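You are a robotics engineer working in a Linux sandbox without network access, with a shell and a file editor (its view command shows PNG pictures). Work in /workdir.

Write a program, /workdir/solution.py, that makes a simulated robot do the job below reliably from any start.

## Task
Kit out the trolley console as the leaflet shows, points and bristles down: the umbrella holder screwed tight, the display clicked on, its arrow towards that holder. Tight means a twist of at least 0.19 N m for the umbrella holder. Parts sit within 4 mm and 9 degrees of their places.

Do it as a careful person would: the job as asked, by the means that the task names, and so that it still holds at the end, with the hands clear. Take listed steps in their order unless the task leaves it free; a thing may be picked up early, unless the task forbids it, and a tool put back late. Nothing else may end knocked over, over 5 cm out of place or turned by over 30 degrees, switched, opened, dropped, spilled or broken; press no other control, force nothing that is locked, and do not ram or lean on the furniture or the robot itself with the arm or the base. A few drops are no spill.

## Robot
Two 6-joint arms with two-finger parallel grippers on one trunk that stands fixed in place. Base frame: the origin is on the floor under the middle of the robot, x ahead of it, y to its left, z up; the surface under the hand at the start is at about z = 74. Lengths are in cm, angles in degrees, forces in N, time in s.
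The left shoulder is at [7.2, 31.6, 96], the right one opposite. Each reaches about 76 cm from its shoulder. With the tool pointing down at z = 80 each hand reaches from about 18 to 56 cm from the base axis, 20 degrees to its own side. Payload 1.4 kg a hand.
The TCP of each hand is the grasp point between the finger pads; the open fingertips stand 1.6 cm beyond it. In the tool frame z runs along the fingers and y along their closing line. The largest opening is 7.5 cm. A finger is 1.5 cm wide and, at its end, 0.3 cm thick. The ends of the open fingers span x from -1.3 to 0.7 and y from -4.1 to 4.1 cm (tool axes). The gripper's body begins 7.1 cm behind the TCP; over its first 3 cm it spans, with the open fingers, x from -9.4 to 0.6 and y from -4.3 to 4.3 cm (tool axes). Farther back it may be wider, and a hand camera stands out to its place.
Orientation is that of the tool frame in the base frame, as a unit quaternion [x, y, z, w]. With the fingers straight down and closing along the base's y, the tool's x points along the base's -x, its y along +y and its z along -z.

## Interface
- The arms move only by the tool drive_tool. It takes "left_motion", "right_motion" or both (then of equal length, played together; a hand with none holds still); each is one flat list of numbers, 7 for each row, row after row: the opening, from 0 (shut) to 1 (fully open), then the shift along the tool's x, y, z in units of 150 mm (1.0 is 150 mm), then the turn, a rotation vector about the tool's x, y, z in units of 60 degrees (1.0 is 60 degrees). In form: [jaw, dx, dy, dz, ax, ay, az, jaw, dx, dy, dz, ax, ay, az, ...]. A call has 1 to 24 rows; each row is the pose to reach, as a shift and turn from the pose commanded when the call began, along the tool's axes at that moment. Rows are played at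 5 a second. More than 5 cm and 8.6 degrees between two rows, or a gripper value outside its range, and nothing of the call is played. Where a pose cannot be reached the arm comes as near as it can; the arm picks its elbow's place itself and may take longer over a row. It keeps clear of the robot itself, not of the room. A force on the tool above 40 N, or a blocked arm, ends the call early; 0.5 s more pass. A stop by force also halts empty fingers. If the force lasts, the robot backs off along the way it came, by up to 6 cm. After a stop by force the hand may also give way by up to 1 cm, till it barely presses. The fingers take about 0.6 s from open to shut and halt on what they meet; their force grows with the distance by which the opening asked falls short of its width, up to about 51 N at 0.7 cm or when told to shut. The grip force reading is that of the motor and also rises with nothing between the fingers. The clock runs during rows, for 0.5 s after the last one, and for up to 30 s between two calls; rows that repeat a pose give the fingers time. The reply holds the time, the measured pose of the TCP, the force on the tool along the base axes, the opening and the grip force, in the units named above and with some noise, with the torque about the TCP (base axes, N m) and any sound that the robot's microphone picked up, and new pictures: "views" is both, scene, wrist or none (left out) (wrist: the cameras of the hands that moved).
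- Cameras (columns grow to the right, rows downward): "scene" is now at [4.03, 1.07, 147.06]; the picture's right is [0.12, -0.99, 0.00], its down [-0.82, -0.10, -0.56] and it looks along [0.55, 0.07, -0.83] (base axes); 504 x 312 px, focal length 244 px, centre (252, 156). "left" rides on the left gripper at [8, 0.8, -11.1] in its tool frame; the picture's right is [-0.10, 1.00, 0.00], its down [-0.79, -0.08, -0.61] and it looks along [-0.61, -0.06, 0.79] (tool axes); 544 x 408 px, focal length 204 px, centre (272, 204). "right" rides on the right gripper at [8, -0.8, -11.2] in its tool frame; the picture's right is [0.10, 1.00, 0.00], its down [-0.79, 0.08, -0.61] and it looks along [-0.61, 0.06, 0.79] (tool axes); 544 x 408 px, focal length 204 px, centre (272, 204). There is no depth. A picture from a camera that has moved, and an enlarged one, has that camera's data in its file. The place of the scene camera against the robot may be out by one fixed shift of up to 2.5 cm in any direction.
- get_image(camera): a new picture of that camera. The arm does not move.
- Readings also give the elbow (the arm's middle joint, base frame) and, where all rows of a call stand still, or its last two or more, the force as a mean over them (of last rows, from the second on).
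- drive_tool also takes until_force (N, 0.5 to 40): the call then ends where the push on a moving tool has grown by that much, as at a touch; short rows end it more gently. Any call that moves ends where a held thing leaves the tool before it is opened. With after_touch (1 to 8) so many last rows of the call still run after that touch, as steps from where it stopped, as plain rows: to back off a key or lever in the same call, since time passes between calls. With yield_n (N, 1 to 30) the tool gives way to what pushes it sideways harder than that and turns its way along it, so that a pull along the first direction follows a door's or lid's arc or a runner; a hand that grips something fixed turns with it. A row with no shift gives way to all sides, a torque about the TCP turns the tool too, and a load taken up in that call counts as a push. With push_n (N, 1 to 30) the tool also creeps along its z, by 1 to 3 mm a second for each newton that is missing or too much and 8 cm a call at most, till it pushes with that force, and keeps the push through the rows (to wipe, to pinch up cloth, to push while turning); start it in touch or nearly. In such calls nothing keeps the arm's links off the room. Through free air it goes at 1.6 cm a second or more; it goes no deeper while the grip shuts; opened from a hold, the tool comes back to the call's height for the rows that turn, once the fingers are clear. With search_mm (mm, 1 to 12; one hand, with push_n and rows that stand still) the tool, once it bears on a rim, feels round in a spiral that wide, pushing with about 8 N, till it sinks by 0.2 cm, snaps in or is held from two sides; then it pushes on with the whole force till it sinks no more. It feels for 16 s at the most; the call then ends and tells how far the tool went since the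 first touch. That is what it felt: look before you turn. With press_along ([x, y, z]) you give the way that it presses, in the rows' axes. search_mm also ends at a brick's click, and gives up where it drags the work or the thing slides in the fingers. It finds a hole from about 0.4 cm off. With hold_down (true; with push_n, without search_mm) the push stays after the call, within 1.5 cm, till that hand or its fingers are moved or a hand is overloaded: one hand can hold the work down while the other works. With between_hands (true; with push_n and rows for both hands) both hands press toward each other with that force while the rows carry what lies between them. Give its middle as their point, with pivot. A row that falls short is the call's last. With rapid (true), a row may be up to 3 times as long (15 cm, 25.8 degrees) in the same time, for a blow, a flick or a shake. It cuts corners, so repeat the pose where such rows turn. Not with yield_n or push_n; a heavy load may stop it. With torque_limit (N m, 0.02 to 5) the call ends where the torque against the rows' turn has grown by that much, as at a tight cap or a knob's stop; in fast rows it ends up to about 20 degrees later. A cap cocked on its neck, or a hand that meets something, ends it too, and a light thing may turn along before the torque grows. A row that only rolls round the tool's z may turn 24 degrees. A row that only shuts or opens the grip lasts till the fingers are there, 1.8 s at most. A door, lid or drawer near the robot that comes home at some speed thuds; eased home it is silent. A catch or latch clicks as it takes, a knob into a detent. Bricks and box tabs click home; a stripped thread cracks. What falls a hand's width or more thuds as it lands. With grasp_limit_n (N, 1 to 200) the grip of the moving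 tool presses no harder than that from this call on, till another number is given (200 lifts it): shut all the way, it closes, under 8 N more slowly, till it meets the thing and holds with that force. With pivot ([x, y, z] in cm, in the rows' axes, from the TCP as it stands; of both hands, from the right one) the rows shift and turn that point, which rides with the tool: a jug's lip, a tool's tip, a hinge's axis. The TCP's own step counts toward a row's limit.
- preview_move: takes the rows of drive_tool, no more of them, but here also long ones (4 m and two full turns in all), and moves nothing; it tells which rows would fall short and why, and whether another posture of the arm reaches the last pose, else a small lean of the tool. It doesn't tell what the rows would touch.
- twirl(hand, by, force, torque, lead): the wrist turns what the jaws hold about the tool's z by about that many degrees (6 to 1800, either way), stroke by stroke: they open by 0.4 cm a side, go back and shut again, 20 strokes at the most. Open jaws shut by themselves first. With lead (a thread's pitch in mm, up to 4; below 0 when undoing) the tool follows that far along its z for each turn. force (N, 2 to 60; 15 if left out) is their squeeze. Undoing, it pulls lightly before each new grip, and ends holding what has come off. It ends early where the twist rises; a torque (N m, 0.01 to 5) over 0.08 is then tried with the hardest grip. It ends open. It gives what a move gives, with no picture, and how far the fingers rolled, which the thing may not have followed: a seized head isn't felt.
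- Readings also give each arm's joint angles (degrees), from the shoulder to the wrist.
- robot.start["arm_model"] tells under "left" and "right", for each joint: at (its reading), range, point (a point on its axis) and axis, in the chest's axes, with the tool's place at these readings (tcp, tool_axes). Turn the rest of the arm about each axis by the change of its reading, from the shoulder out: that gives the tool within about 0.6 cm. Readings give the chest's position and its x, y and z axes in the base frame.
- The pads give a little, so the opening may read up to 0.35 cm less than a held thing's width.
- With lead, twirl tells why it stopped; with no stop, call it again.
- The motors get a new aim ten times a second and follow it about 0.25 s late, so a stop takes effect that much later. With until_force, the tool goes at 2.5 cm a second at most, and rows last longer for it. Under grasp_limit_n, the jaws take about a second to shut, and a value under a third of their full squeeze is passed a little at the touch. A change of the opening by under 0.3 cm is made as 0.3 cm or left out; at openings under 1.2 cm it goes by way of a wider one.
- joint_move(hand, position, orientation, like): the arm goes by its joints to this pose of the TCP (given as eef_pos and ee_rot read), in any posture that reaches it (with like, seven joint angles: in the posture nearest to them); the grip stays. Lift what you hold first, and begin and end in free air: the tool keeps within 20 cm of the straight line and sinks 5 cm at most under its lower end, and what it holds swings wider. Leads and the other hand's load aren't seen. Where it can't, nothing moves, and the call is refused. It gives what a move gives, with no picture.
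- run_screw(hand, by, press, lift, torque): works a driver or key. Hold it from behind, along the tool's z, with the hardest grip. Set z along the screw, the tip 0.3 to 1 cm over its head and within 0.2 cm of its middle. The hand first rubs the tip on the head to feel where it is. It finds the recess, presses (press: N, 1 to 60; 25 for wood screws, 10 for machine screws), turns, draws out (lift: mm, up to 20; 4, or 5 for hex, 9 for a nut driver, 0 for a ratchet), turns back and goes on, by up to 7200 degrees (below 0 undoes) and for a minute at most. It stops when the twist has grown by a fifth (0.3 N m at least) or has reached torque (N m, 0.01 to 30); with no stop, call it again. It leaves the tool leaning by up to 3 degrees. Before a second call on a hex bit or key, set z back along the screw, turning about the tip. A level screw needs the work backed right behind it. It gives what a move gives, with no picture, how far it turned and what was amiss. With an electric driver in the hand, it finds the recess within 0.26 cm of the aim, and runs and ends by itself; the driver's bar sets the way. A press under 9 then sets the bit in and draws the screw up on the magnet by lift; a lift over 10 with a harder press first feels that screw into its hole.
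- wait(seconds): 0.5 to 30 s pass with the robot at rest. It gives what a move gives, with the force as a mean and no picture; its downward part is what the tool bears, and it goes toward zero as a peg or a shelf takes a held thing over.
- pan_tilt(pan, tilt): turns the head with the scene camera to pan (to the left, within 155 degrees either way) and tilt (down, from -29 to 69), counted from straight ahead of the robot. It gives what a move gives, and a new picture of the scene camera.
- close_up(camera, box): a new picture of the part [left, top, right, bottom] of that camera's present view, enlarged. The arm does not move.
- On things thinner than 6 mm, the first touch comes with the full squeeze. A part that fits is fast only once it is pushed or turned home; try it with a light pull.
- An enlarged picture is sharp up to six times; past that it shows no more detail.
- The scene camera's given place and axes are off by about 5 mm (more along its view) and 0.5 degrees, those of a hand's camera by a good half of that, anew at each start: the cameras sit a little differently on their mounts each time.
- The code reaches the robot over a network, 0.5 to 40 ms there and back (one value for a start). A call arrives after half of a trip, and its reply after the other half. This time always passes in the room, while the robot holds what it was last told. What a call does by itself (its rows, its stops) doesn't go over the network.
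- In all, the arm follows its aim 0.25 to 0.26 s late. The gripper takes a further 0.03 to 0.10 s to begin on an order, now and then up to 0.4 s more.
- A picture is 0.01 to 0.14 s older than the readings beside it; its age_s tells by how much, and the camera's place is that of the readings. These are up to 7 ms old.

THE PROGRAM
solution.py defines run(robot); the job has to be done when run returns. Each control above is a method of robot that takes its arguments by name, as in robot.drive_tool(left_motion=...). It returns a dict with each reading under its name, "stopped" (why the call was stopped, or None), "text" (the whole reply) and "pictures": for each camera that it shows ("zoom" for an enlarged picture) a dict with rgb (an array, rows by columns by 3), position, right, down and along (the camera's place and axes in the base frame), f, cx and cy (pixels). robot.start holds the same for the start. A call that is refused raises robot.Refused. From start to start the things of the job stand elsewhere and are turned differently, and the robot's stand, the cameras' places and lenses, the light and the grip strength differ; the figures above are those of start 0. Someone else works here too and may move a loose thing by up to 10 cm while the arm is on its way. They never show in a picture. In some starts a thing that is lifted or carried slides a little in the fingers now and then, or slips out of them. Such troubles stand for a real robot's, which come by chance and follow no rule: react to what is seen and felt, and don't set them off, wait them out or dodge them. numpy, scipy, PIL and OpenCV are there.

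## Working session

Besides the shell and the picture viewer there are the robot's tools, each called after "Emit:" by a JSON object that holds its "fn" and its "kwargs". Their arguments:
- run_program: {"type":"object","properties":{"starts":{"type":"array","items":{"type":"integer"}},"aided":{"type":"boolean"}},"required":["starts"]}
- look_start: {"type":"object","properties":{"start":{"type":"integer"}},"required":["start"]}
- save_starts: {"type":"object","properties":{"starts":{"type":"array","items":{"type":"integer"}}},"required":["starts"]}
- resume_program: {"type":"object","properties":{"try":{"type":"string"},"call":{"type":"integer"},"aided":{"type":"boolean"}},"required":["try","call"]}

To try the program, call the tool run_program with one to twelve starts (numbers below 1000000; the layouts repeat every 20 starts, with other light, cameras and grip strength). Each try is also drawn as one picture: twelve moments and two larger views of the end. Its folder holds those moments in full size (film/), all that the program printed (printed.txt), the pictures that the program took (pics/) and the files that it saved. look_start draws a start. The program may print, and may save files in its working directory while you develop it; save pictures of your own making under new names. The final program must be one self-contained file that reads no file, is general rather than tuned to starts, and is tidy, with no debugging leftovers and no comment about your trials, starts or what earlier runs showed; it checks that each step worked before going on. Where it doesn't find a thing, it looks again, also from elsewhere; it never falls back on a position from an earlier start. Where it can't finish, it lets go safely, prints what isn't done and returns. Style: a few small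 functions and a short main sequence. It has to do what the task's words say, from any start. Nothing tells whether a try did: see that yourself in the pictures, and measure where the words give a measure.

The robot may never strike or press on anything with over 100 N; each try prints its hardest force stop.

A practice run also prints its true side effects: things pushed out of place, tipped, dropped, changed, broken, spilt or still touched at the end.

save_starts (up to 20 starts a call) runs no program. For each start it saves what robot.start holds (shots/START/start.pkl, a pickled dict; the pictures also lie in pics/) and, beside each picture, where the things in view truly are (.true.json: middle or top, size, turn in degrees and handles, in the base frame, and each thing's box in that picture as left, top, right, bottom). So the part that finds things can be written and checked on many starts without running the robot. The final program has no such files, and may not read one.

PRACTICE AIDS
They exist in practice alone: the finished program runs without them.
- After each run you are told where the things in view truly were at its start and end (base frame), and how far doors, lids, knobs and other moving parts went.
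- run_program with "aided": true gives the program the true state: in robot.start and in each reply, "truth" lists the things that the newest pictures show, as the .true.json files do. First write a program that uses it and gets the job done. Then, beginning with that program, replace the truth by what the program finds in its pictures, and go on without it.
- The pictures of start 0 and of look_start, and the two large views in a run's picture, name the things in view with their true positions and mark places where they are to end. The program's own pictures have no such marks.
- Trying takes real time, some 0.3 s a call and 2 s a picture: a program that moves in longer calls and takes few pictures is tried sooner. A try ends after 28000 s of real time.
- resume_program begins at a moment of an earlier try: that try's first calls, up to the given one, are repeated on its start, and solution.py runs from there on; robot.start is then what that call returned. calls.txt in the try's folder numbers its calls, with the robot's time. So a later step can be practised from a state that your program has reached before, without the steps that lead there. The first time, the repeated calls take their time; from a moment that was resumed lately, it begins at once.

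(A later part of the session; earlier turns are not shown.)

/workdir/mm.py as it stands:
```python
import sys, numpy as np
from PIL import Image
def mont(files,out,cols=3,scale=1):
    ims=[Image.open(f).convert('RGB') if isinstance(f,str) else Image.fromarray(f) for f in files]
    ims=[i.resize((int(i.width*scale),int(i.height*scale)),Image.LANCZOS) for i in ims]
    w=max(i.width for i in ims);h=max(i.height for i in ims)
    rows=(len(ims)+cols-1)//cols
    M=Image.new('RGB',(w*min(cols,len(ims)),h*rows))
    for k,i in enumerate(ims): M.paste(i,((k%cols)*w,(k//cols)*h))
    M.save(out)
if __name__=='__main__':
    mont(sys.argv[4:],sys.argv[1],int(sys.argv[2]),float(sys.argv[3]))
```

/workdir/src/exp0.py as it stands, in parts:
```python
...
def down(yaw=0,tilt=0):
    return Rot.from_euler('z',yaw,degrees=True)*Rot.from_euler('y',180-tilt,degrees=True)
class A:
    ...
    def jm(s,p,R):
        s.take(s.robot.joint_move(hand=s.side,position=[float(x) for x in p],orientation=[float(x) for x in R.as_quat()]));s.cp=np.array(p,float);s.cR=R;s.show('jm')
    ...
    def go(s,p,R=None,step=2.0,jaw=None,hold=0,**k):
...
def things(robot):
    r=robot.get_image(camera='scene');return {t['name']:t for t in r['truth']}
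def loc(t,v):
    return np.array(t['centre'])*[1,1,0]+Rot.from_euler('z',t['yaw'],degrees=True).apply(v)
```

```bash
cd /workdir; cat runs/004*/printed.txt | cut -c1-260
```

```text
{'name': 'tee block', 'centre': [50.1, 26.9, 75.2], 'size': [19.0, 24.0, 2.4], 'yaw': -96.0, 'tilt': 0, 'foot_top_z': [74.0, 76.4]}
jm right 1.3 cmd [ 31.45 -35.53  92.  ] err [-0.05 -0.01 -0.05] [ 0.05  0.25 -0.35] F [1.2 0.3 1.1] 7.5 0.1 None
go right 3.4 cmd [ 31.45 -35.53  76.8 ] err [ 0.01 -0.04  0.1 ] [ 0.09 -0.07 -0.03] F [0.1 0.9 2.1] 0.0 44.7 None
go right 4.9 cmd [ 33.39 -35.04  76.8 ] err [-0.84 -0.32  0.18] [-0.72  1.87 -0.51] F [-6.9 -1.   8.1] 0.0 45.0 None
go right 6.1 cmd [ 34.36 -34.8   76.8 ] err [-2.05 -0.58  0.33] [-1.61  4.46 -1.57] F [-9.8 -1.2 14.7] 0.0 45.2 None
go right 7.2 cmd [ 35.33 -34.56  76.8 ] err [-3.26 -0.83  0.48] [-2.57  6.96 -2.61] F [-12.1  -2.4  18.6] 0.0 45.2 None
go right 8.1 cmd [ 36.3  -34.32  76.8 ] err [-4.47 -1.04  0.65] [-3.23  9.66 -3.4 ] F [-18.7  -2.9  21.3] 0.0 45.2 None
go right 9.3 cmd [ 37.27 -34.08  76.8 ] err [-5.66 -1.19  0.87] [-3.8  12.29 -4.43] F [-21.1  -3.3  22.9] 0.0 45.4 None
go right 10.2 cmd [ 38.24 -33.84  76.8 ] err [-6.84 -1.31  1.1 ] [-4.29 14.88 -5.37] F [-23.2  -5.2  20.6] 0.0 45.4 None
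go right 11.3 cmd [ 39.21 -33.59  76.8 ] err [-5.72 -1.11  0.75] [-3.52 12.66 -4.51] F [-18.9  -2.   18.5] 0.0 45.0 None
go right 12.3 cmd [ 40.18 -33.35  76.8 ] err [-4.73 -1.11  0.58] [-3.29 10.14 -4.13] F [-11.5  -2.4  12.9] 0.0 45.2 None
go right 13.8 cmd [ 31.45 -35.53  77.  ] err [-0.05 -0.06 -0.02] [-0.11  0.23 -0.1 ] F [ 3.3  1.  -1.2] 0.0 45.2 None
go right 16.1 cmd [ 31.45 -35.53  95.  ] err [-0.08 -0.09 -0.08] [-0.2   0.3   0.13] F [-0.5  0.8 -2.5] 0.0 45.0 None
jm right 17.5 cmd [ 22. -50. 100.] err [ 0.04 -0.12  0.  ] [-0.07 -0.35  0.13] F [-2.3  2.9 -1.8] 0.0 45.3 None
jm left 18.8 cmd [34.19 28.57 92.  ] err [ 0.06 -0.05  0.03] [-0.23 -0.23 -0.11] F [-1.2  1.3 -1.3] 7.5 0.1 None
go left 20.9 cmd [34.19 28.57 76.8 ] err [0.03 0.03 0.08] [ 0.    0.   -0.11] F [-0.9  0.3  2. ] 0.0 41.8 None
go left 22.6 cmd [37.17 28.26 76.8 ] err [-0.72  0.03  0.15] [ 0.11  1.72 -0.11] F [-5.7 -0.1  3.3] 0.0 41.5 None
go left 23.7 cmd [38.17 28.15 76.8 ] err [-1.08  0.06  0.26] [0.23 2.52 0.  ] F [-6.5  0.3  2. ] 0.0 41.9 None
go left 24.7 cmd [39.16 28.05 76.8 ] err [-1.75  0.14  0.49] [0.34 4.13 0.11] F [-9.1  0.   5.1] 0.0 42.0 None
go left 25.6 cmd [40.15 27.95 76.8 ] err [-2.42  0.16  0.76] [0.69 5.73 0.46] F [-9.8  1.2  9.3] 0.0 41.5 None
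go left 26.5 cmd [41.15 27.84 76.8 ] err [-3.03  0.27  1.01] [0.8  7.34 0.57] F [-13.4   1.9  12. ] 0.0 41.3 None
go left 27.5 cmd [42.14 27.74 76.8 ] err [-3.53  0.38  1.25] [1.15 8.49 0.8 ] F [-13.3   0.   13.7] 0.0 42.3 None
go left 28.4 cmd [43.14 27.63 76.8 ] err [-3.96  0.48  1.43] [1.38 9.4  0.92] F [-13.4   1.5  14. ] 0.0 41.9 None
go left 29.3 cmd [44.13 27.53 76.8 ] err [-5.04  0.52  1.67] [ 1.61 12.17  1.26] F [-16.5   1.8  13.1] 0.0 41.5 None
go left 31.1 cmd [34.19 28.57 77.  ] err [ 4.   -0.1   0.61] [-0.   -8.83  0.23] F [ 9.4 -0.4 24.5] 0.0 41.9 None
go left 33.4 cmd [34.19 28.57 95.  ] err [-0.09  0.1  -0.06] [0.34 0.23 0.  ] F [ 0.1 -1.2 -1.2] 0.0 41.7 None
jm left 34.7 cmd [ 22.  50. 100.] err [ 0.    0.04 -0.02] [-0.02  0.12 -0.11] F [1.9 3.3 1.4] 0.0 41.5 None
jm right 36.4 cmd [ 38.48 -11.63  92.  ] err [0.09 0.07 0.05] [ 0.16 -0.43 -0.38] F [3.6 2.6 0.1] 0.0 45.8 None
go right 38.5 cmd [ 38.48 -11.63  77.5 ] err [-0.02  0.05  0.12] [-0.07 -0.15 -0.23] F [-0.1  0.   1.4] 0.0 45.1 None
go right 40.0 cmd [ 40.01 -10.34  77.5 ] err [-0.14 -0.18  0.13] [-0.23  0.28 -0.01] F [-4.4 -1.9  0.6] 0.0 45.1 None
go right 41.3 cmd [40.78 -9.7  77.5 ] err [-0.79 -0.67  0.21] [-1.31  1.6   0.13] F [-6.9 -4.6  2. ] 0.0 45.0 None
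go right 42.2 cmd [41.54 -9.06 77.5 ] err [-1.37 -1.13  0.34] [-2.59  3.08 -0.08] F [-3.  -4.1  1.4] 0.0 44.7 None
go right 43.4 cmd [42.31 -8.41 77.5 ] err [-1.85 -1.55  0.5 ] [-3.49  4.22  0.02] F [-8.3 -6.7  2.2] 0.0 45.3 None
go right 44.5 cmd [43.07 -7.77 77.5 ] err [-2.15 -1.81  0.67] [-4.16  5.07  0.06] F [-7.6 -6.3  3.1] 0.0 45.2 None
go right 45.6 cmd [43.84 -7.13 77.5 ] err [-2.37 -1.98  0.86] [-4.58  5.53 -0.04] F [-8.6 -5.6  4.6] 0.0 45.4 None
go right 46.7 cmd [44.61 -6.49 77.5 ] err [-2.71 -2.2   0.95] [-5.18  6.17 -0.  ] F [-9.6 -8.5  4.5] 0.0 45.2 None
go right 47.9 cmd [45.37 -5.84 77.5 ] err [-2.52 -2.29  1.01] [-5.35  5.99 -0.  ] F [-8.9 -8.3  5.5] 0.0 45.2 None
go right 49.0 cmd [46.14 -5.2  77.5 ] err [-2.66 -2.71  1.1 ] [-6.3   6.25  0.25] F [-7.4 -8.5  6.4] 0.0 44.9 None
go right 50.7 cmd [ 38.48 -11.63  77.5 ] err [-0.08 -0.11 -0.03] [-0.43 -0.16 -0.38] F [ 3.9  2.9 -1.6] 0.0 45.4 None
go right 52.7 cmd [ 38.48 -11.63  90.  ] err [-0.03 -0.12 -0.15] [-0.43 -0.16 -0.12] F [-0.7 -0.5 -1.9] 0.0 44.9 None
go right 53.4 cmd [ 38.58 -11.63  90.  ] err [ 0.02 -0.1  -0.03] [-0.24 -0.33 -0.23] F [-5.2 -3.1 -0.3] 0.0 45.1 None
go right 54.1 cmd [ 38.68 -11.63  90.  ] err [ 0.   -0.08 -0.02] [-0.24 -0.33 -0.23] F [-3.5 -1.1 -0.1] 0.0 45.4 None
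go right 54.9 cmd [ 38.78 -11.63  90.  ] err [-0.01 -0.04  0.02] [-0.24 -0.33 -0.23] F [-2.4 -2.  -0.5] 0.0 44.9 None
go right 55.6 cmd [ 38.88 -11.63  90.  ] err [-0.05  0.03  0.05] [-0.21 -0.44 -0.23] F [-2.6 -1.3 -0.2] 0.0 45.3 None
go right 56.3 cmd [ 38.98 -11.63  90.  ] err [0.01 0.03 0.02] [-0.21 -0.44 -0.23] F [-3.2 -1.6 -0.6] 0.0 45.0 None
go right 57.0 cmd [ 38.88 -11.63  90.  ] err [0.08 0.01 0.  ] [-0.24 -0.33 -0.23] F [2.8 2.8 0.9] 0.0 45.1 None
go right 57.8 cmd [ 38.78 -11.63  90.  ] err [-0.02 -0.06 -0.01] [-0.43 -0.16 -0.23] F [2.5 2.4 0.1] 0.0 45.0 None
go right 58.5 cmd [ 38.68 -11.63  90.  ] err [-0.02 -0.08 -0.09] [-0.47 -0.05 -0.12] F [ 2.6  1.4 -0.5] 0.0 45.7 None
go right 59.2 cmd [ 38.58 -11.63  90.  ] err [ 0.03 -0.07 -0.04] [-0.47 -0.05 -0.12] F [3.3 2.8 0.3] 0.0 45.1 None
go right 60.0 cmd [ 38.48 -11.63  90.  ] err [ 0.03 -0.1  -0.09] [-0.47 -0.05 -0.12] F [ 3.4  1.7 -0.5] 0.0 44.9 None
go right 60.7 cmd [ 38.48 -11.53  90.  ] err [-0.04 -0.11 -0.04] [-0.47 -0.05 -0.01] F [3.3 1.6 0.3] 0.0 45.3 None
go right 61.4 cmd [ 38.48 -11.43  90.  ] err [ 0.06 -0.16  0.01] [-0.32 -0.12 -0.01] F [-0.5 -0.1 -0.7] 0.0 45.5 None
go right 62.3 cmd [ 38.48 -11.33  90.  ] err [ 0.   -0.12  0.  ] [-0.32 -0.12 -0.01] F [-4.9 -4.4 -0.7] 0.0 45.0 None
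go right 63.0 cmd [ 38.48 -11.23  90.  ] err [ 0.12 -0.11  0.05] [-0.24 -0.33 -0.01] F [-2.1 -1.7 -0.5] 0.0 45.5 None
go right 63.7 cmd [ 38.48 -11.13  90.  ] err [ 0.07 -0.13  0.02] [-0.24 -0.33 -0.01] F [ 0.1 -0.6  0. ] 0.0 45.6 None
go right 64.5 cmd [ 38.48 -11.23  90.  ] err [ 0.05 -0.08  0.03] [-0.24 -0.33 -0.01] F [1.9 0.4 0.2] 0.0 45.8 None
go right 65.2 cmd [ 38.48 -11.33  90.  ] err [ 0.01 -0.09 -0.08] [-0.39 -0.26 -0.12] F [0.9 1.8 0.2] 0.0 45.5 None
go right 65.9 cmd [ 38.48 -11.43  90.  ] err [ 0.03 -0.05 -0.05] [-0.32 -0.12 -0.23] F [ 2.4  1.8 -0.5] 0.0 45.2 None
go right 66.7 cmd [ 38.48 -11.53  90.  ] err [ 0.02 -0.04 -0.08] [-0.43 -0.16 -0.23] F [ 2.1  2.4 -0.6] 0.0 45.0 None
go right 67.4 cmd [ 38.48 -11.63  90.  ] err [ 0.04 -0.   -0.06] [-0.43 -0.16 -0.27] F [2.9 1.8 0. ] 0.0 45.5 None
go right 68.1 cmd [ 38.48 -11.63  90.1 ] err [-0.02 -0.14 -0.08] [-0.43 -0.16 -0.23] F [-1.8 -0.6 -0.8] 0.0 45.3 None
go right 68.8 cmd [ 38.48 -11.63  90.2 ] err [ 0.05 -0.09 -0.13] [-0.32 -0.12 -0.27] F [-4.  -2.2 -2.2] 0.0 45.8 None
go right 69.6 cmd [ 38.48 -11.63  90.3 ] err [ 0.01 -0.06 -0.13] [-0.32 -0.12 -0.23] F [ 0.1  0.  -0.8] 0.0 45.3 None
go right 70.3 cmd [ 38.48 -11.63  90.4 ] err [ 0.09 -0.03 -0.12] [-0.28 -0.23 -0.23] F [-1.5 -1.1 -0.7] 0.0 45.4 None
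go right 71.1 cmd [ 38.48 -11.63  90.5 ] err [ 0.   -0.1  -0.09] [-0.32 -0.12 -0.23] F [-1.3 -0.7 -1. ] 0.0 44.9 None
go right 71.9 cmd [ 38.48 -11.63  90.4 ] err [ 0.08 -0.06  0.06] [-0.24 -0.33 -0.23] F [4.9 2.5 0.2] 0.0 45.4 None
go right 72.6 cmd [ 38.48 -11.63  90.3 ] err [ 0.05 -0.05  0.09] [-0.28 -0.23 -0.23] F [-1.5 -0.7 -0.6] 0.0 45.0 None
go right 73.3 cmd [ 38.48 -11.63  90.2 ] err [ 0.03 -0.09  0.06] [-0.43 -0.16 -0.23] F [-2.9 -1.7 -0.5] 0.0 45.4 None
go right 74.1 cmd [ 38.48 -11.63  90.1 ] err [ 0.   -0.01  0.11] [-0.28 -0.23 -0.23] F [3.  1.6 0.6] 0.0 45.5 None
go right 74.8 cmd [ 38.48 -11.63  90.  ] err [ 0.   -0.13  0.05] [-0.43 -0.16 -0.23] F [-0.2  0.9  0.9] 0.0 45.1 None
jm right 76.5 cmd [ 22. -50. 100.] err [-0.01 -0.1  -0.02] [-0.36  0.18  0.44] F [ 2.2 -3.1  1.8] 0.0 45.7 None
gear block [46.0, -31.9, 75.2] [48.3, -31.5, 75.2] -75.0
trolley console [51.5, -0.7, 76.4] [53.2, 1.0, 76.4] 40.0
                                                                                                                                                                                                                                                                    
```

```bash
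cd /workdir; cp src/exp0.py solution.py; cat >> solution.py <<'E'
def run(robot):
    L=A(robot,'left');R=A(robot,'right')
    T=things(robot)
    g=T['gear block']
    R.jm(loc(g,[0,-15,92]),down(14+90)); R.go(loc(g,[0,-15,76.3]),jaw=0)
    for i in range(6):
        R.go(loc(g,[0,-13+i*2.5,76.3]),step=.5,hold=5)
    R.go(loc(g,[0,-15,77]));R.go(loc(g,[0,-15,95]));R.jm([22,-50,100],down(-50,10))
    g=T['trolley console']
    R.jm(loc(g,[-1,2,90]),down(40,25)); robot.get_image(camera='right');R.go(loc(g,[-1,2,77.3]),jaw=0,views='both')
    for i in range(6):
        R.go(loc(g,[-3-i*2.5,2,77.3]),step=.5,hold=5)
    R.go(R.p,views='both');R.go(R.p+[0,0,15])
    R.jm([22,-50,100],down(-50,10))
    T2=things(robot)
    for n in ('gear block','tee block','trolley console'):
        if n in T2: print(n,T[n]['centre'],T2[n]['centre'],T2[n]['yaw'])
    print(' '*3000)
E
```

```text
(no output)
```

Emit:
{"fn": "run_program", "kwargs": {"starts": [13], "aided": true}}

```text
start 13: the program ran to its end; ended at 49 s after 25 calls; force stops 0; side effects: none; picture: runs/005_start13/film.png
truly, at the start (base frame, cm): trolley console middle [51.5, -0.7, 76.4], turned 40.0 degrees; match ball middle [57.2, 19.9, 78.0], turned 174.0 degrees; match ball middle [58.5, 32.2, 78.0], turned -136.0 degrees; match ball middle [57.9, 26.1, 78.0], turned -86.0 degrees; long tee middle [40.9, 25.7, 77.9], turned -96.0 degrees; long tee middle [40.4, 21.3, 77.9], turned -96.0 degrees; marker pen middle [44.9, 20.8, 79.2], turned -96.0 degrees; marker chip middle [50.6, 22.4, 76.4], turned -96.0 degrees; pitch fork middle [36.2, -28.8, 78.2], turned -76.0 degrees; groove cleaner middle [37.3, -33.6, 78.9], turned -76.0 degrees; laser finder middle [47.7, -27.1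, 81.5], turned -76.0 degrees; score card middle [56.5, -32.8, 79.9], turned -76.0 degrees; distance display middle [39.8, -39.2, 77.2], turned -76.0 degrees; umbrella holder middle [46.9, -37.4, 81.1], turned -76.0 degrees; gear block middle [46.0, -31.9, 75.2], turned -76.0 degrees; tee block middle [50.1, 26.9, 75.2], turned -96.0 degrees
truly, at the end (base frame, cm): trolley console middle [44.4, -6.8, 76.4], turned 43.0 degrees; match ball middle [57.2, 19.9, 78.0], turned 174.0 degrees; match ball middle [58.5, 32.2, 78.0], turned -136.0 degrees; match ball middle [57.9, 26.1, 78.0], turned -86.0 degrees; long tee middle [40.9, 25.7, 77.9], turned -96.0 degrees; long tee middle [40.4, 21.3, 77.9], turned -96.0 degrees; marker pen middle [44.9, 20.8, 79.2], turned -96.0 degrees; pitch fork middle [47.4, -26.1, 78.2], turned -75.0 degrees; groove cleaner middle [48.6, -31.0, 78.9], turned -65.0 degrees; laser finder middle [58.7, -24.4, 81.5], turned -74.0 degrees; score card middle [67.9, -29.8, 79.9], turned -75.0 degrees; distance display middle [51.0, -36.5, 77.2], turned -75.0 degrees; umbrella holder middle [58.1, -34.5, 81.1], turned -75.0 degrees; tee block middle [50.1, 26.9, 75.2], turned -96.0 degrees
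```

```bash
cd /workdir; cat runs/005*/printed.txt | cut -c1-200; python3 mm.py pics/a.png 3 1.2 runs/005*/pics/0[1-9]*.png
```

```text
jm right 1.3 cmd [ 31.45 -35.53  92.  ] err [-0.05 -0.01 -0.05] [ 0.05  0.25 -0.35] F [1.2 0.3 1.1] 7.5 0.1 None
go right 3.4 cmd [ 31.45 -35.53  76.3 ] err [ 0.03 -0.04  0.14] [ 0.09 -0.07 -0.03] F [0.2 0.9 2. ] 0.0 44.7 None
go right 5.9 cmd [ 33.39 -35.04  76.3 ] err [-1.44 -0.21  0.04] [-0.47  3.13 -1.09] F [-7.4 -1.5  4. ] 0.0 45.7 None
go right 8.7 cmd [ 35.81 -34.44  76.3 ] err [-4.56 -0.76  0.35] [-2.08  9.64 -3.81] F [-16.   -4.1  12. ] 0.0 45.4 None
go right 11.2 cmd [ 38.24 -33.84  76.3 ] err [-2.45 -0.45  0.01] [-1.12  5.09 -2.21] F [-9.2 -0.8  2.7] 0.0 45.1 None
go right 13.9 cmd [ 40.66 -33.23  76.3 ] err [-2.33 -0.44  0.02] [-1.01  4.86 -2.05] F [-8.6 -2.8  1.1] 0.0 45.3 None
go right 16.5 cmd [ 43.09 -32.63  76.3 ] err [-2.62 -0.54  0.06] [-1.26  5.64 -2.37] F [-10.3  -1.8   4.5] 0.0 44.9 None
go right 19.2 cmd [ 45.51 -32.02  76.3 ] err [-2.31 -0.49  0.05] [-1.09  4.93 -1.73] F [-9.1 -2.6  2.3] 0.0 45.3 None
go right 21.3 cmd [ 31.45 -35.53  77.  ] err [-0.03 -0.06 -0.06] [-0.2  0.3 -0.1] F [ 2.   1.2 -1.2] 0.0 45.0 None
go right 23.7 cmd [ 31.45 -35.53  95.  ] err [-0.09 -0.   -0.14] [-0.2   0.3   0.13] F [ 0.4 -0.1 -2.6] 0.0 44.8 None
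jm right 25.0 cmd [ 22. -50. 100.] err [ 0.04 -0.04  0.03] [-0.07 -0.09  0.11] F [ 1.4 -3.2  0.7] 0.0 44.7 None
jm right 26.7 cmd [49.45  0.19 90.  ] err [0.27 0.03 0.08] [ 0.13 -0.49 -0.39] F [-6.6 -4.1 -1.2] 0.0 45.3 None
go right 28.7 cmd [49.45  0.19 77.3 ] err [0.   0.09 0.21] [-0.08  0.03 -0.24] F [-2.5  0.2  1. ] 0.0 45.1 None
go right 31.2 cmd [47.92 -1.1  77.3 ] err [1.23 1.09 0.57] [ 2.41 -2.82 -0.06] F [5.9 4.5 0.9] 0.0 45.3 None
go right 33.8 cmd [46.  -2.7 77.3] err [1.97 1.66 1.1 ] [ 3.78 -4.86  0.02] F [4.9 5.5 1.9] 0.0 45.3 None
go right 36.3 cmd [44.09 -4.31 77.3 ] err [2.64 2.21 1.48] [ 4.95 -6.36  0.09] F [6.4 5.6 4. ] 0.0 45.4 None
go right 38.8 cmd [42.17 -5.92 77.3 ] err [2.93 2.34 1.69] [ 5.55 -7.03  0.18] F [7.3 5.1 4.4] 0.0 45.5 None
go right 41.6 cmd [40.26 -7.52 77.3 ] err [2.92 2.3  1.7 ] [ 5.18 -7.01  0.08] F [7.3 6.1 4.9] 0.0 45.5 None
go right 44.1 cmd [38.34 -9.13 77.3 ] err [3.16 2.44 1.75] [ 5.63 -7.65  0.29] F [6.1 5.1 4.9] 0.0 44.8 None
go right 45.2 cmd [41.5  -6.69 79.05] err [0.24 0.2  0.15] [ 0.41 -0.56  0.17] F [-2.  -1.7  1.6] 0.0 45.3 None
go right 47.4 cmd [41.74 -6.49 94.2 ] err [-0.08 -0.02 -0.19] [-0.18  0.09  0.12] F [ 0.4 -0.7 -3.1] 0.0 45.6 None
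jm right 49.0 cmd [ 22. -50. 100.] err [ 0.01 -0.02 -0.03] [-0.18  0.21  0.09] F [-2.   2.1 -3. ] 0.0 44.9 None
trolley console [51.5, -0.7, 76.4] [44.4, -6.8, 76.4] 43.0
                                                                                                                                                                                                        
```

View /workdir/pics/a.png

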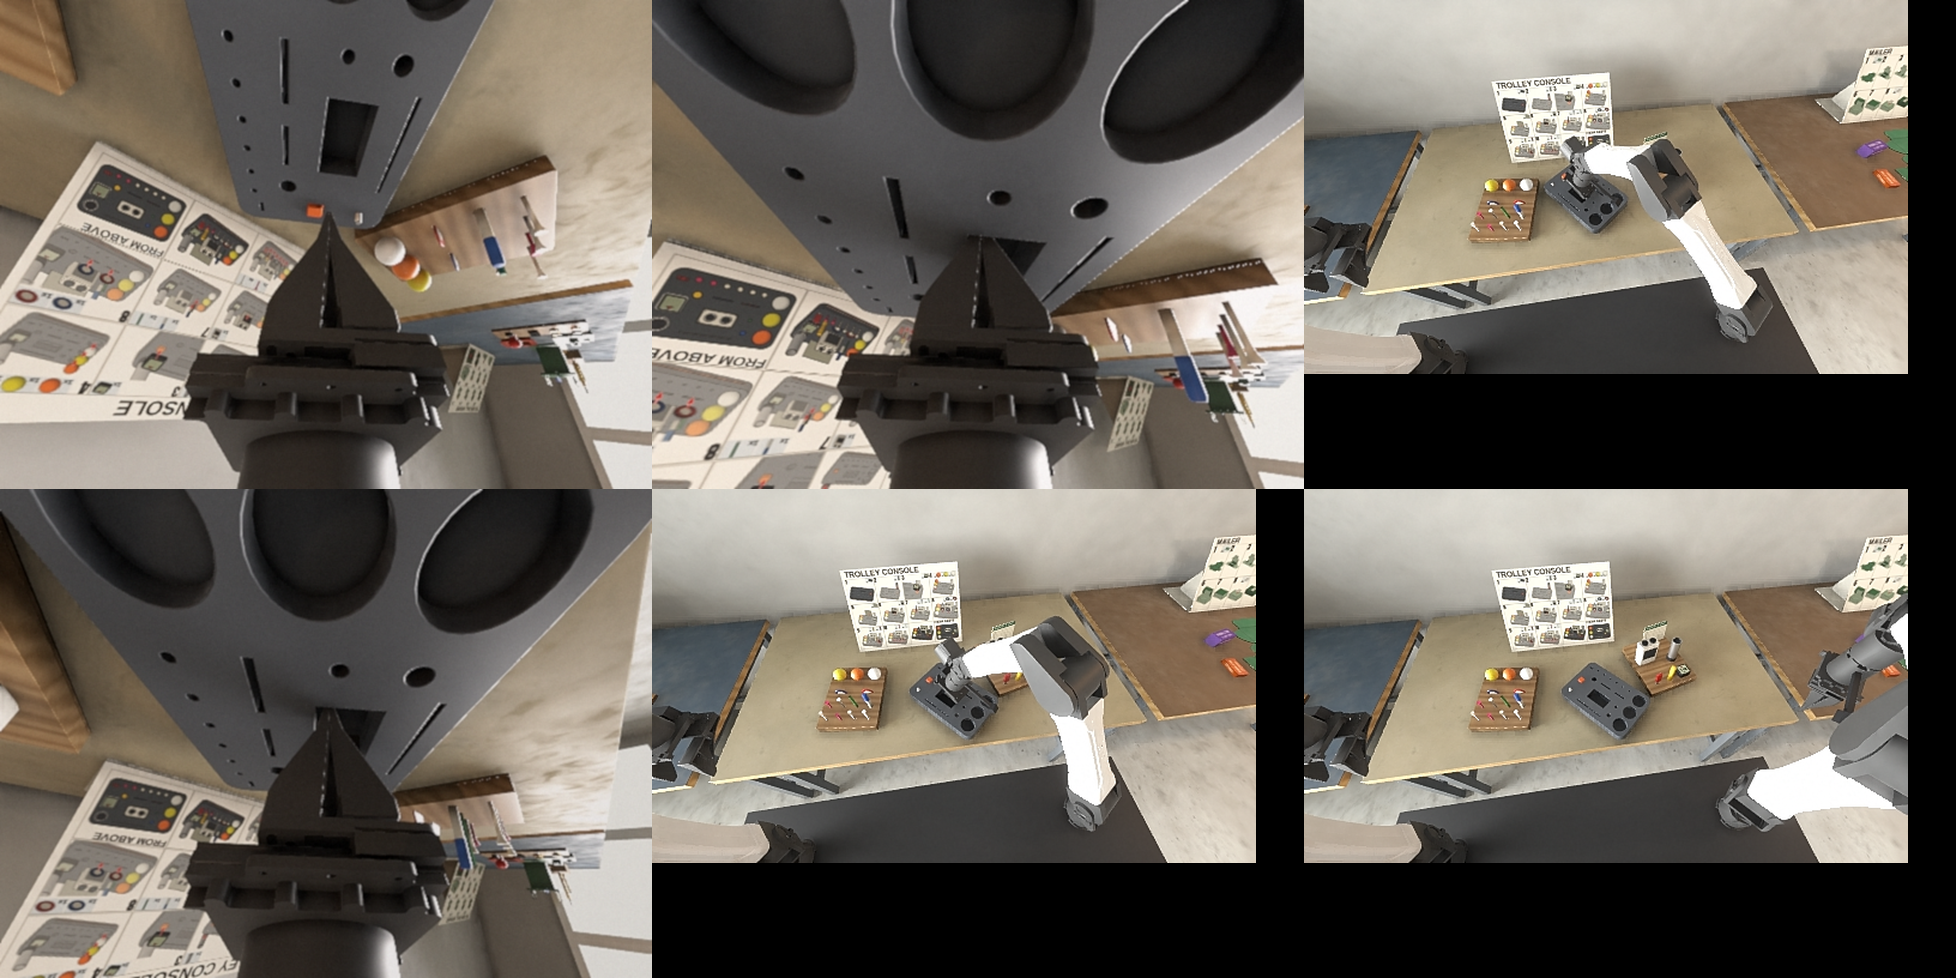

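```bash
cd /workdir; cat > src/a_geometry.py <<'E'
import cv2
import numpy as np
from scipy.spatial.transform import Rotation

TABLE = 74.0
UP = np.array([0.0, 0.0, 1.0])


# ---------------------------------------------------------------- poses (4 x 4, cm and degrees)

def pose(at=(0, 0, 0), yaw=0.0, pitch=0.0, roll=0.0):
    """The pose turned about z, then y, then x; any of the arguments may be an array."""
    angles = np.stack(np.broadcast_arrays(yaw, pitch, roll, np.asarray(at)[..., 0])[:3], -1)
    T = np.zeros(angles.shape[:-1] + (4, 4))
    T[..., :3, :3] = Rotation.from_euler("ZYX", angles.reshape(-1, 3), True).as_matrix().reshape(T.shape[:-2] + (3, 3))
    T[..., :3, 3] = at
    T[..., 3, 3] = 1
    return T


inv = np.linalg.inv


def norm(v):
    return np.linalg.norm(v, axis=-1)


def unit(v):
    return v / (norm(v)[..., None] + 1e-12)


def wrap(angle):
    return (angle + 180) % 360 - 180


def carry(T, points):
    """The points (n x 3) in the frame in which T is given."""
    return np.asarray(points) @ np.swapaxes(T[..., :3, :3], -1, -2) + T[..., None, :3, 3]


def shifted(T, by):
    return pose(by) @ T


def yaw_of(T):
    return np.degrees(np.arctan2(T[..., 1, 0], T[..., 0, 0]))


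def step(x):
    """The pose for six numbers: a shift and a rotation vector in radians."""
    T = np.eye(4)
    T[:3, :3], T[:3, 3] = Rotation.from_rotvec(x[3:]).as_matrix(), x[:3]
    return T


def step_between(A, B):
    D = inv(A) @ B
    return np.r_[D[:3, 3], Rotation.from_matrix(D[:3, :3]).as_rotvec()]


def gap_between(A, B):
    """How far two poses lie apart, in cm and in degrees."""
    x = step_between(A, B)
    return norm(x[:3]), np.degrees(norm(x[3:]))


# ---------------------------------------------------------------- the arms' links

SHOULDER = {"left": np.array([6.0, 30.0, 96.0]), "right": np.array([6.0, -30.0, 96.0])}
SHOULDER_OUT, UPPER_ARM, FOREARM, FOREARM_RISE, WRIST, PALM, PALM_OUT = 2.0, 26.4, 25.22, 13.76, 7.4, 16.65, 4.4
JOINT_RANGE = np.array([[-140, 140], [-40, 118], [24, 175], [-88, 88], [-80, 80], [-118, 118]], float)


def links(side, q):
    """The frames of shoulder, elbow, wrist, palm and tool for six joint angles."""
    q = np.moveaxis(np.asarray(q, float), -1, 0)
    shoulder = pose(SHOULDER[side], q[0]) @ pose([SHOULDER_OUT, 0, 0], pitch=q[1])
    elbow = shoulder @ pose([0, 0, UPPER_ARM], pitch=q[2] - FOREARM_RISE)
    wrist = elbow @ pose([0, 0, FOREARM], pitch=q[3] + FOREARM_RISE)
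    palm = wrist @ pose([0, 0, WRIST], roll=q[4])
    return shoulder, elbow, wrist, palm, palm @ pose(yaw=q[5]) @ pose([PALM_OUT, 0, PALM])


def joints(side, T):
    """The joint angles for tool poses, and by how many degrees they keep off their ends."""
    x, z = T[..., :3, 0], T[..., :3, 2]
    palm = T[..., :3, 3] - PALM * z - PALM_OUT * x - SHOULDER[side]
    out = unit(palm * [1, 1, 0])
    across = np.cross(UP, out)
    dip = np.arctan2((z * out).sum(-1), z[..., 2])
    far = norm(palm[..., :2]) - WRIST * np.sin(dip) - SHOULDER_OUT
    high = palm[..., 2] - WRIST * np.cos(dip)
    stretch = (far ** 2 + high ** 2 - UPPER_ARM ** 2 - FOREARM ** 2) / (2 * UPPER_ARM * FOREARM)
    bend = np.arccos(np.clip(stretch, -1, 1))
    lean = np.arctan2(far, high) - np.arctan2(FOREARM * np.sin(bend), UPPER_ARM + FOREARM * np.cos(bend))
    unrolled = np.cos(dip)[..., None] * out - np.sin(dip)[..., None] * UP
    roll = np.arctan2((np.cross(unrolled, x) * z).sum(-1), (unrolled * x).sum(-1))
    swing = -np.arcsin(np.clip((z * across).sum(-1), -1, 1))
    q = np.stack([np.arctan2(out[..., 1], out[..., 0]), lean, bend, dip - lean - bend, swing, roll], -1)
    q = wrap(np.degrees(q) + [0, 0, FOREARM_RISE, -FOREARM_RISE, 0, 0])
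    slack = np.minimum(q - JOINT_RANGE[:, 0], JOINT_RANGE[:, 1] - q).min(-1)
    return q, slack - 100 * np.maximum(stretch - 1, 0)


def tool_pose(at, heading, lean=0.0):
    """Fingers down, the camera on the side opposite to the heading, the tips leaning out along it."""
    return pose(at, heading, 180 - np.asarray(lean))
E
cat > t1.py <<'E'
exec(open('src/a_geometry.py').read())
import pickle
np.set_printoptions(precision=2,suppress=True,linewidth=160)
for s in (0,3,7):
  st=pickle.load(open(f'shots/{s}/start.pkl','rb'))
  for side in ('left','right'):
    T=np.eye(4);T[:3,:3]=Rotation.from_quat(st[side+'_ee_rot']).as_matrix();T[:3,3]=st[side+'_eef_pos']
    q,sl=joints(side,T);p=st['pictures'][side]
    C=np.eye(4);C[:3]=np.c_[p['right'],p['down'],p['along'],p['position']]
    print(q,st[side+'_joint angles'],np.round(gap_between(links(side,q)[-1],T),3),step_between(T,C)*[1,1,1,57.3,57.3,57.3])
E
python3 t1.py
cp src/a_geometry.py solution.py; cat >> solution.py <<'E'
import pickle
def run(robot):
    log=[]
    def jm(side,T):
        try:
            return robot.joint_move(hand=side,position=T[:3,3].tolist(),orientation=Rotation.from_matrix(T[:3,:3]).as_quat().tolist())
        except robot.Refused as e: print('refused',side,joints(side,T),e)
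    park={'left':tool_pose([22,50,100],50,10),'right':tool_pose([22,-50,100],-50,10)}
    for s in park: jm(s,park[s])
    r=robot.pan_tilt(pan=0,tilt=56);log.append(('scene',r))
    p=r['pictures']['scene']
    T={t['name']:t for t in robot.start['truth']+r['truth']}
    def P(n,v=(0,0,0)): return pose([*T[n]['centre'][:2],74],T[n]['yaw'])@pose(v)
    B={'console':P('trolley console'),'tee':P('marker pen',[-6.6,4.5,0]),'gear':P('groove cleaner',[.5,8.8,0])}
    for n,b in B.items():
        d=b[:3,3]+[0,0,3]-p['position'];u=np.array([d@p['right'],d@p['down']])/(d@p['along'])*p['f']+[p['cx'],p['cy']];h=26*p['f']/(d@p['along'])
        log.append(('zoom '+n,robot.close_up(camera='scene',box=[float(x) for x in (u[0]-h,u[1]-h*.62,u[0]+h,u[1]+h*.62)])))
    rng=np.random.default_rng(0)
    for side,n,N in (('left','console',10),('left','tee',4),('right','console',10),('right','gear',4)):
        k=0
        for it in range(3000):
            c=B[n][:3,3];d=c-SHOULDER[side]
            hd=np.degrees(np.arctan2(d[1],d[0]))+rng.uniform(-80,80)
            G=tool_pose([*c[:2]+rng.uniform(-7,7,2),{'console':82,'tee':86,'gear':89}[n]],hd,rng.uniform(-5,30))@pose(roll=rng.uniform(-20,20))@pose([0,0,-rng.uniform(5,14)])
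            if n=='console' and G[2,3]<91: continue
            if joints(side,G)[1]<3 or G[0,3]>c[0]+3: continue
            r=jm(side,G)
            if r is None: continue
            im=robot.get_image(camera=side);im.update({a:b for a,b in r.items() if a not in im});log.append((side+' '+n,im));k+=1
            if k==N: break
        if n!='console': jm(side,park[side])
    pickle.dump((B,log),open('log.pkl','wb'))
    print(' '*3000)
E
```

```text
[ 53.55   2.05 104.71  72.91  -0.53  53.44] [-53.6, 2.0, 0.0, 104.8, 72.8, 90.5, -53.4] [0. 0.] [  8.15   0.87 -11.19 -28.46 -31.39  91.66]
[47.69 24.87 69.93 85.04  0.17 47.58] [47.7, 24.9, 0.0, 69.9, 85.0, 90.1, 47.5] [0. 0.] [  7.95  -0.83 -11.19 -30.54 -27.71  81.08]
[36.04  4.25 96.19 79.39 -0.44 35.81] [-36.1, 4.2, 0.0, 96.3, 79.3, 90.4, -35.9] [0. 0.] [  8.14   0.91 -11.22 -28.54 -31.48  91.78]
[34.4  21.74 80.71 77.2   0.1  34.29] [34.4, 21.8, 0.0, 80.7, 77.2, 90.2, 34.4] [0. 0.] [  8.01  -0.8  -11.17 -30.63 -27.85  81.1 ]
[-16.75  14.15  90.86  74.8   -0.18 -16.52] [16.7, 14.2, 0.0, 90.9, 74.8, 90.2, 16.5] [0. 0.] [  8.13   0.88 -11.22 -28.46 -31.44  91.81]
[-29.06   4.73  95.26  79.74   0.5  -28.72] [-29.0, 4.7, 0.0, 95.3, 79.6, 90.5, -28.8] [0. 0.] [  8.02  -0.84 -11.16 -30.55 -27.82  81.04]
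```

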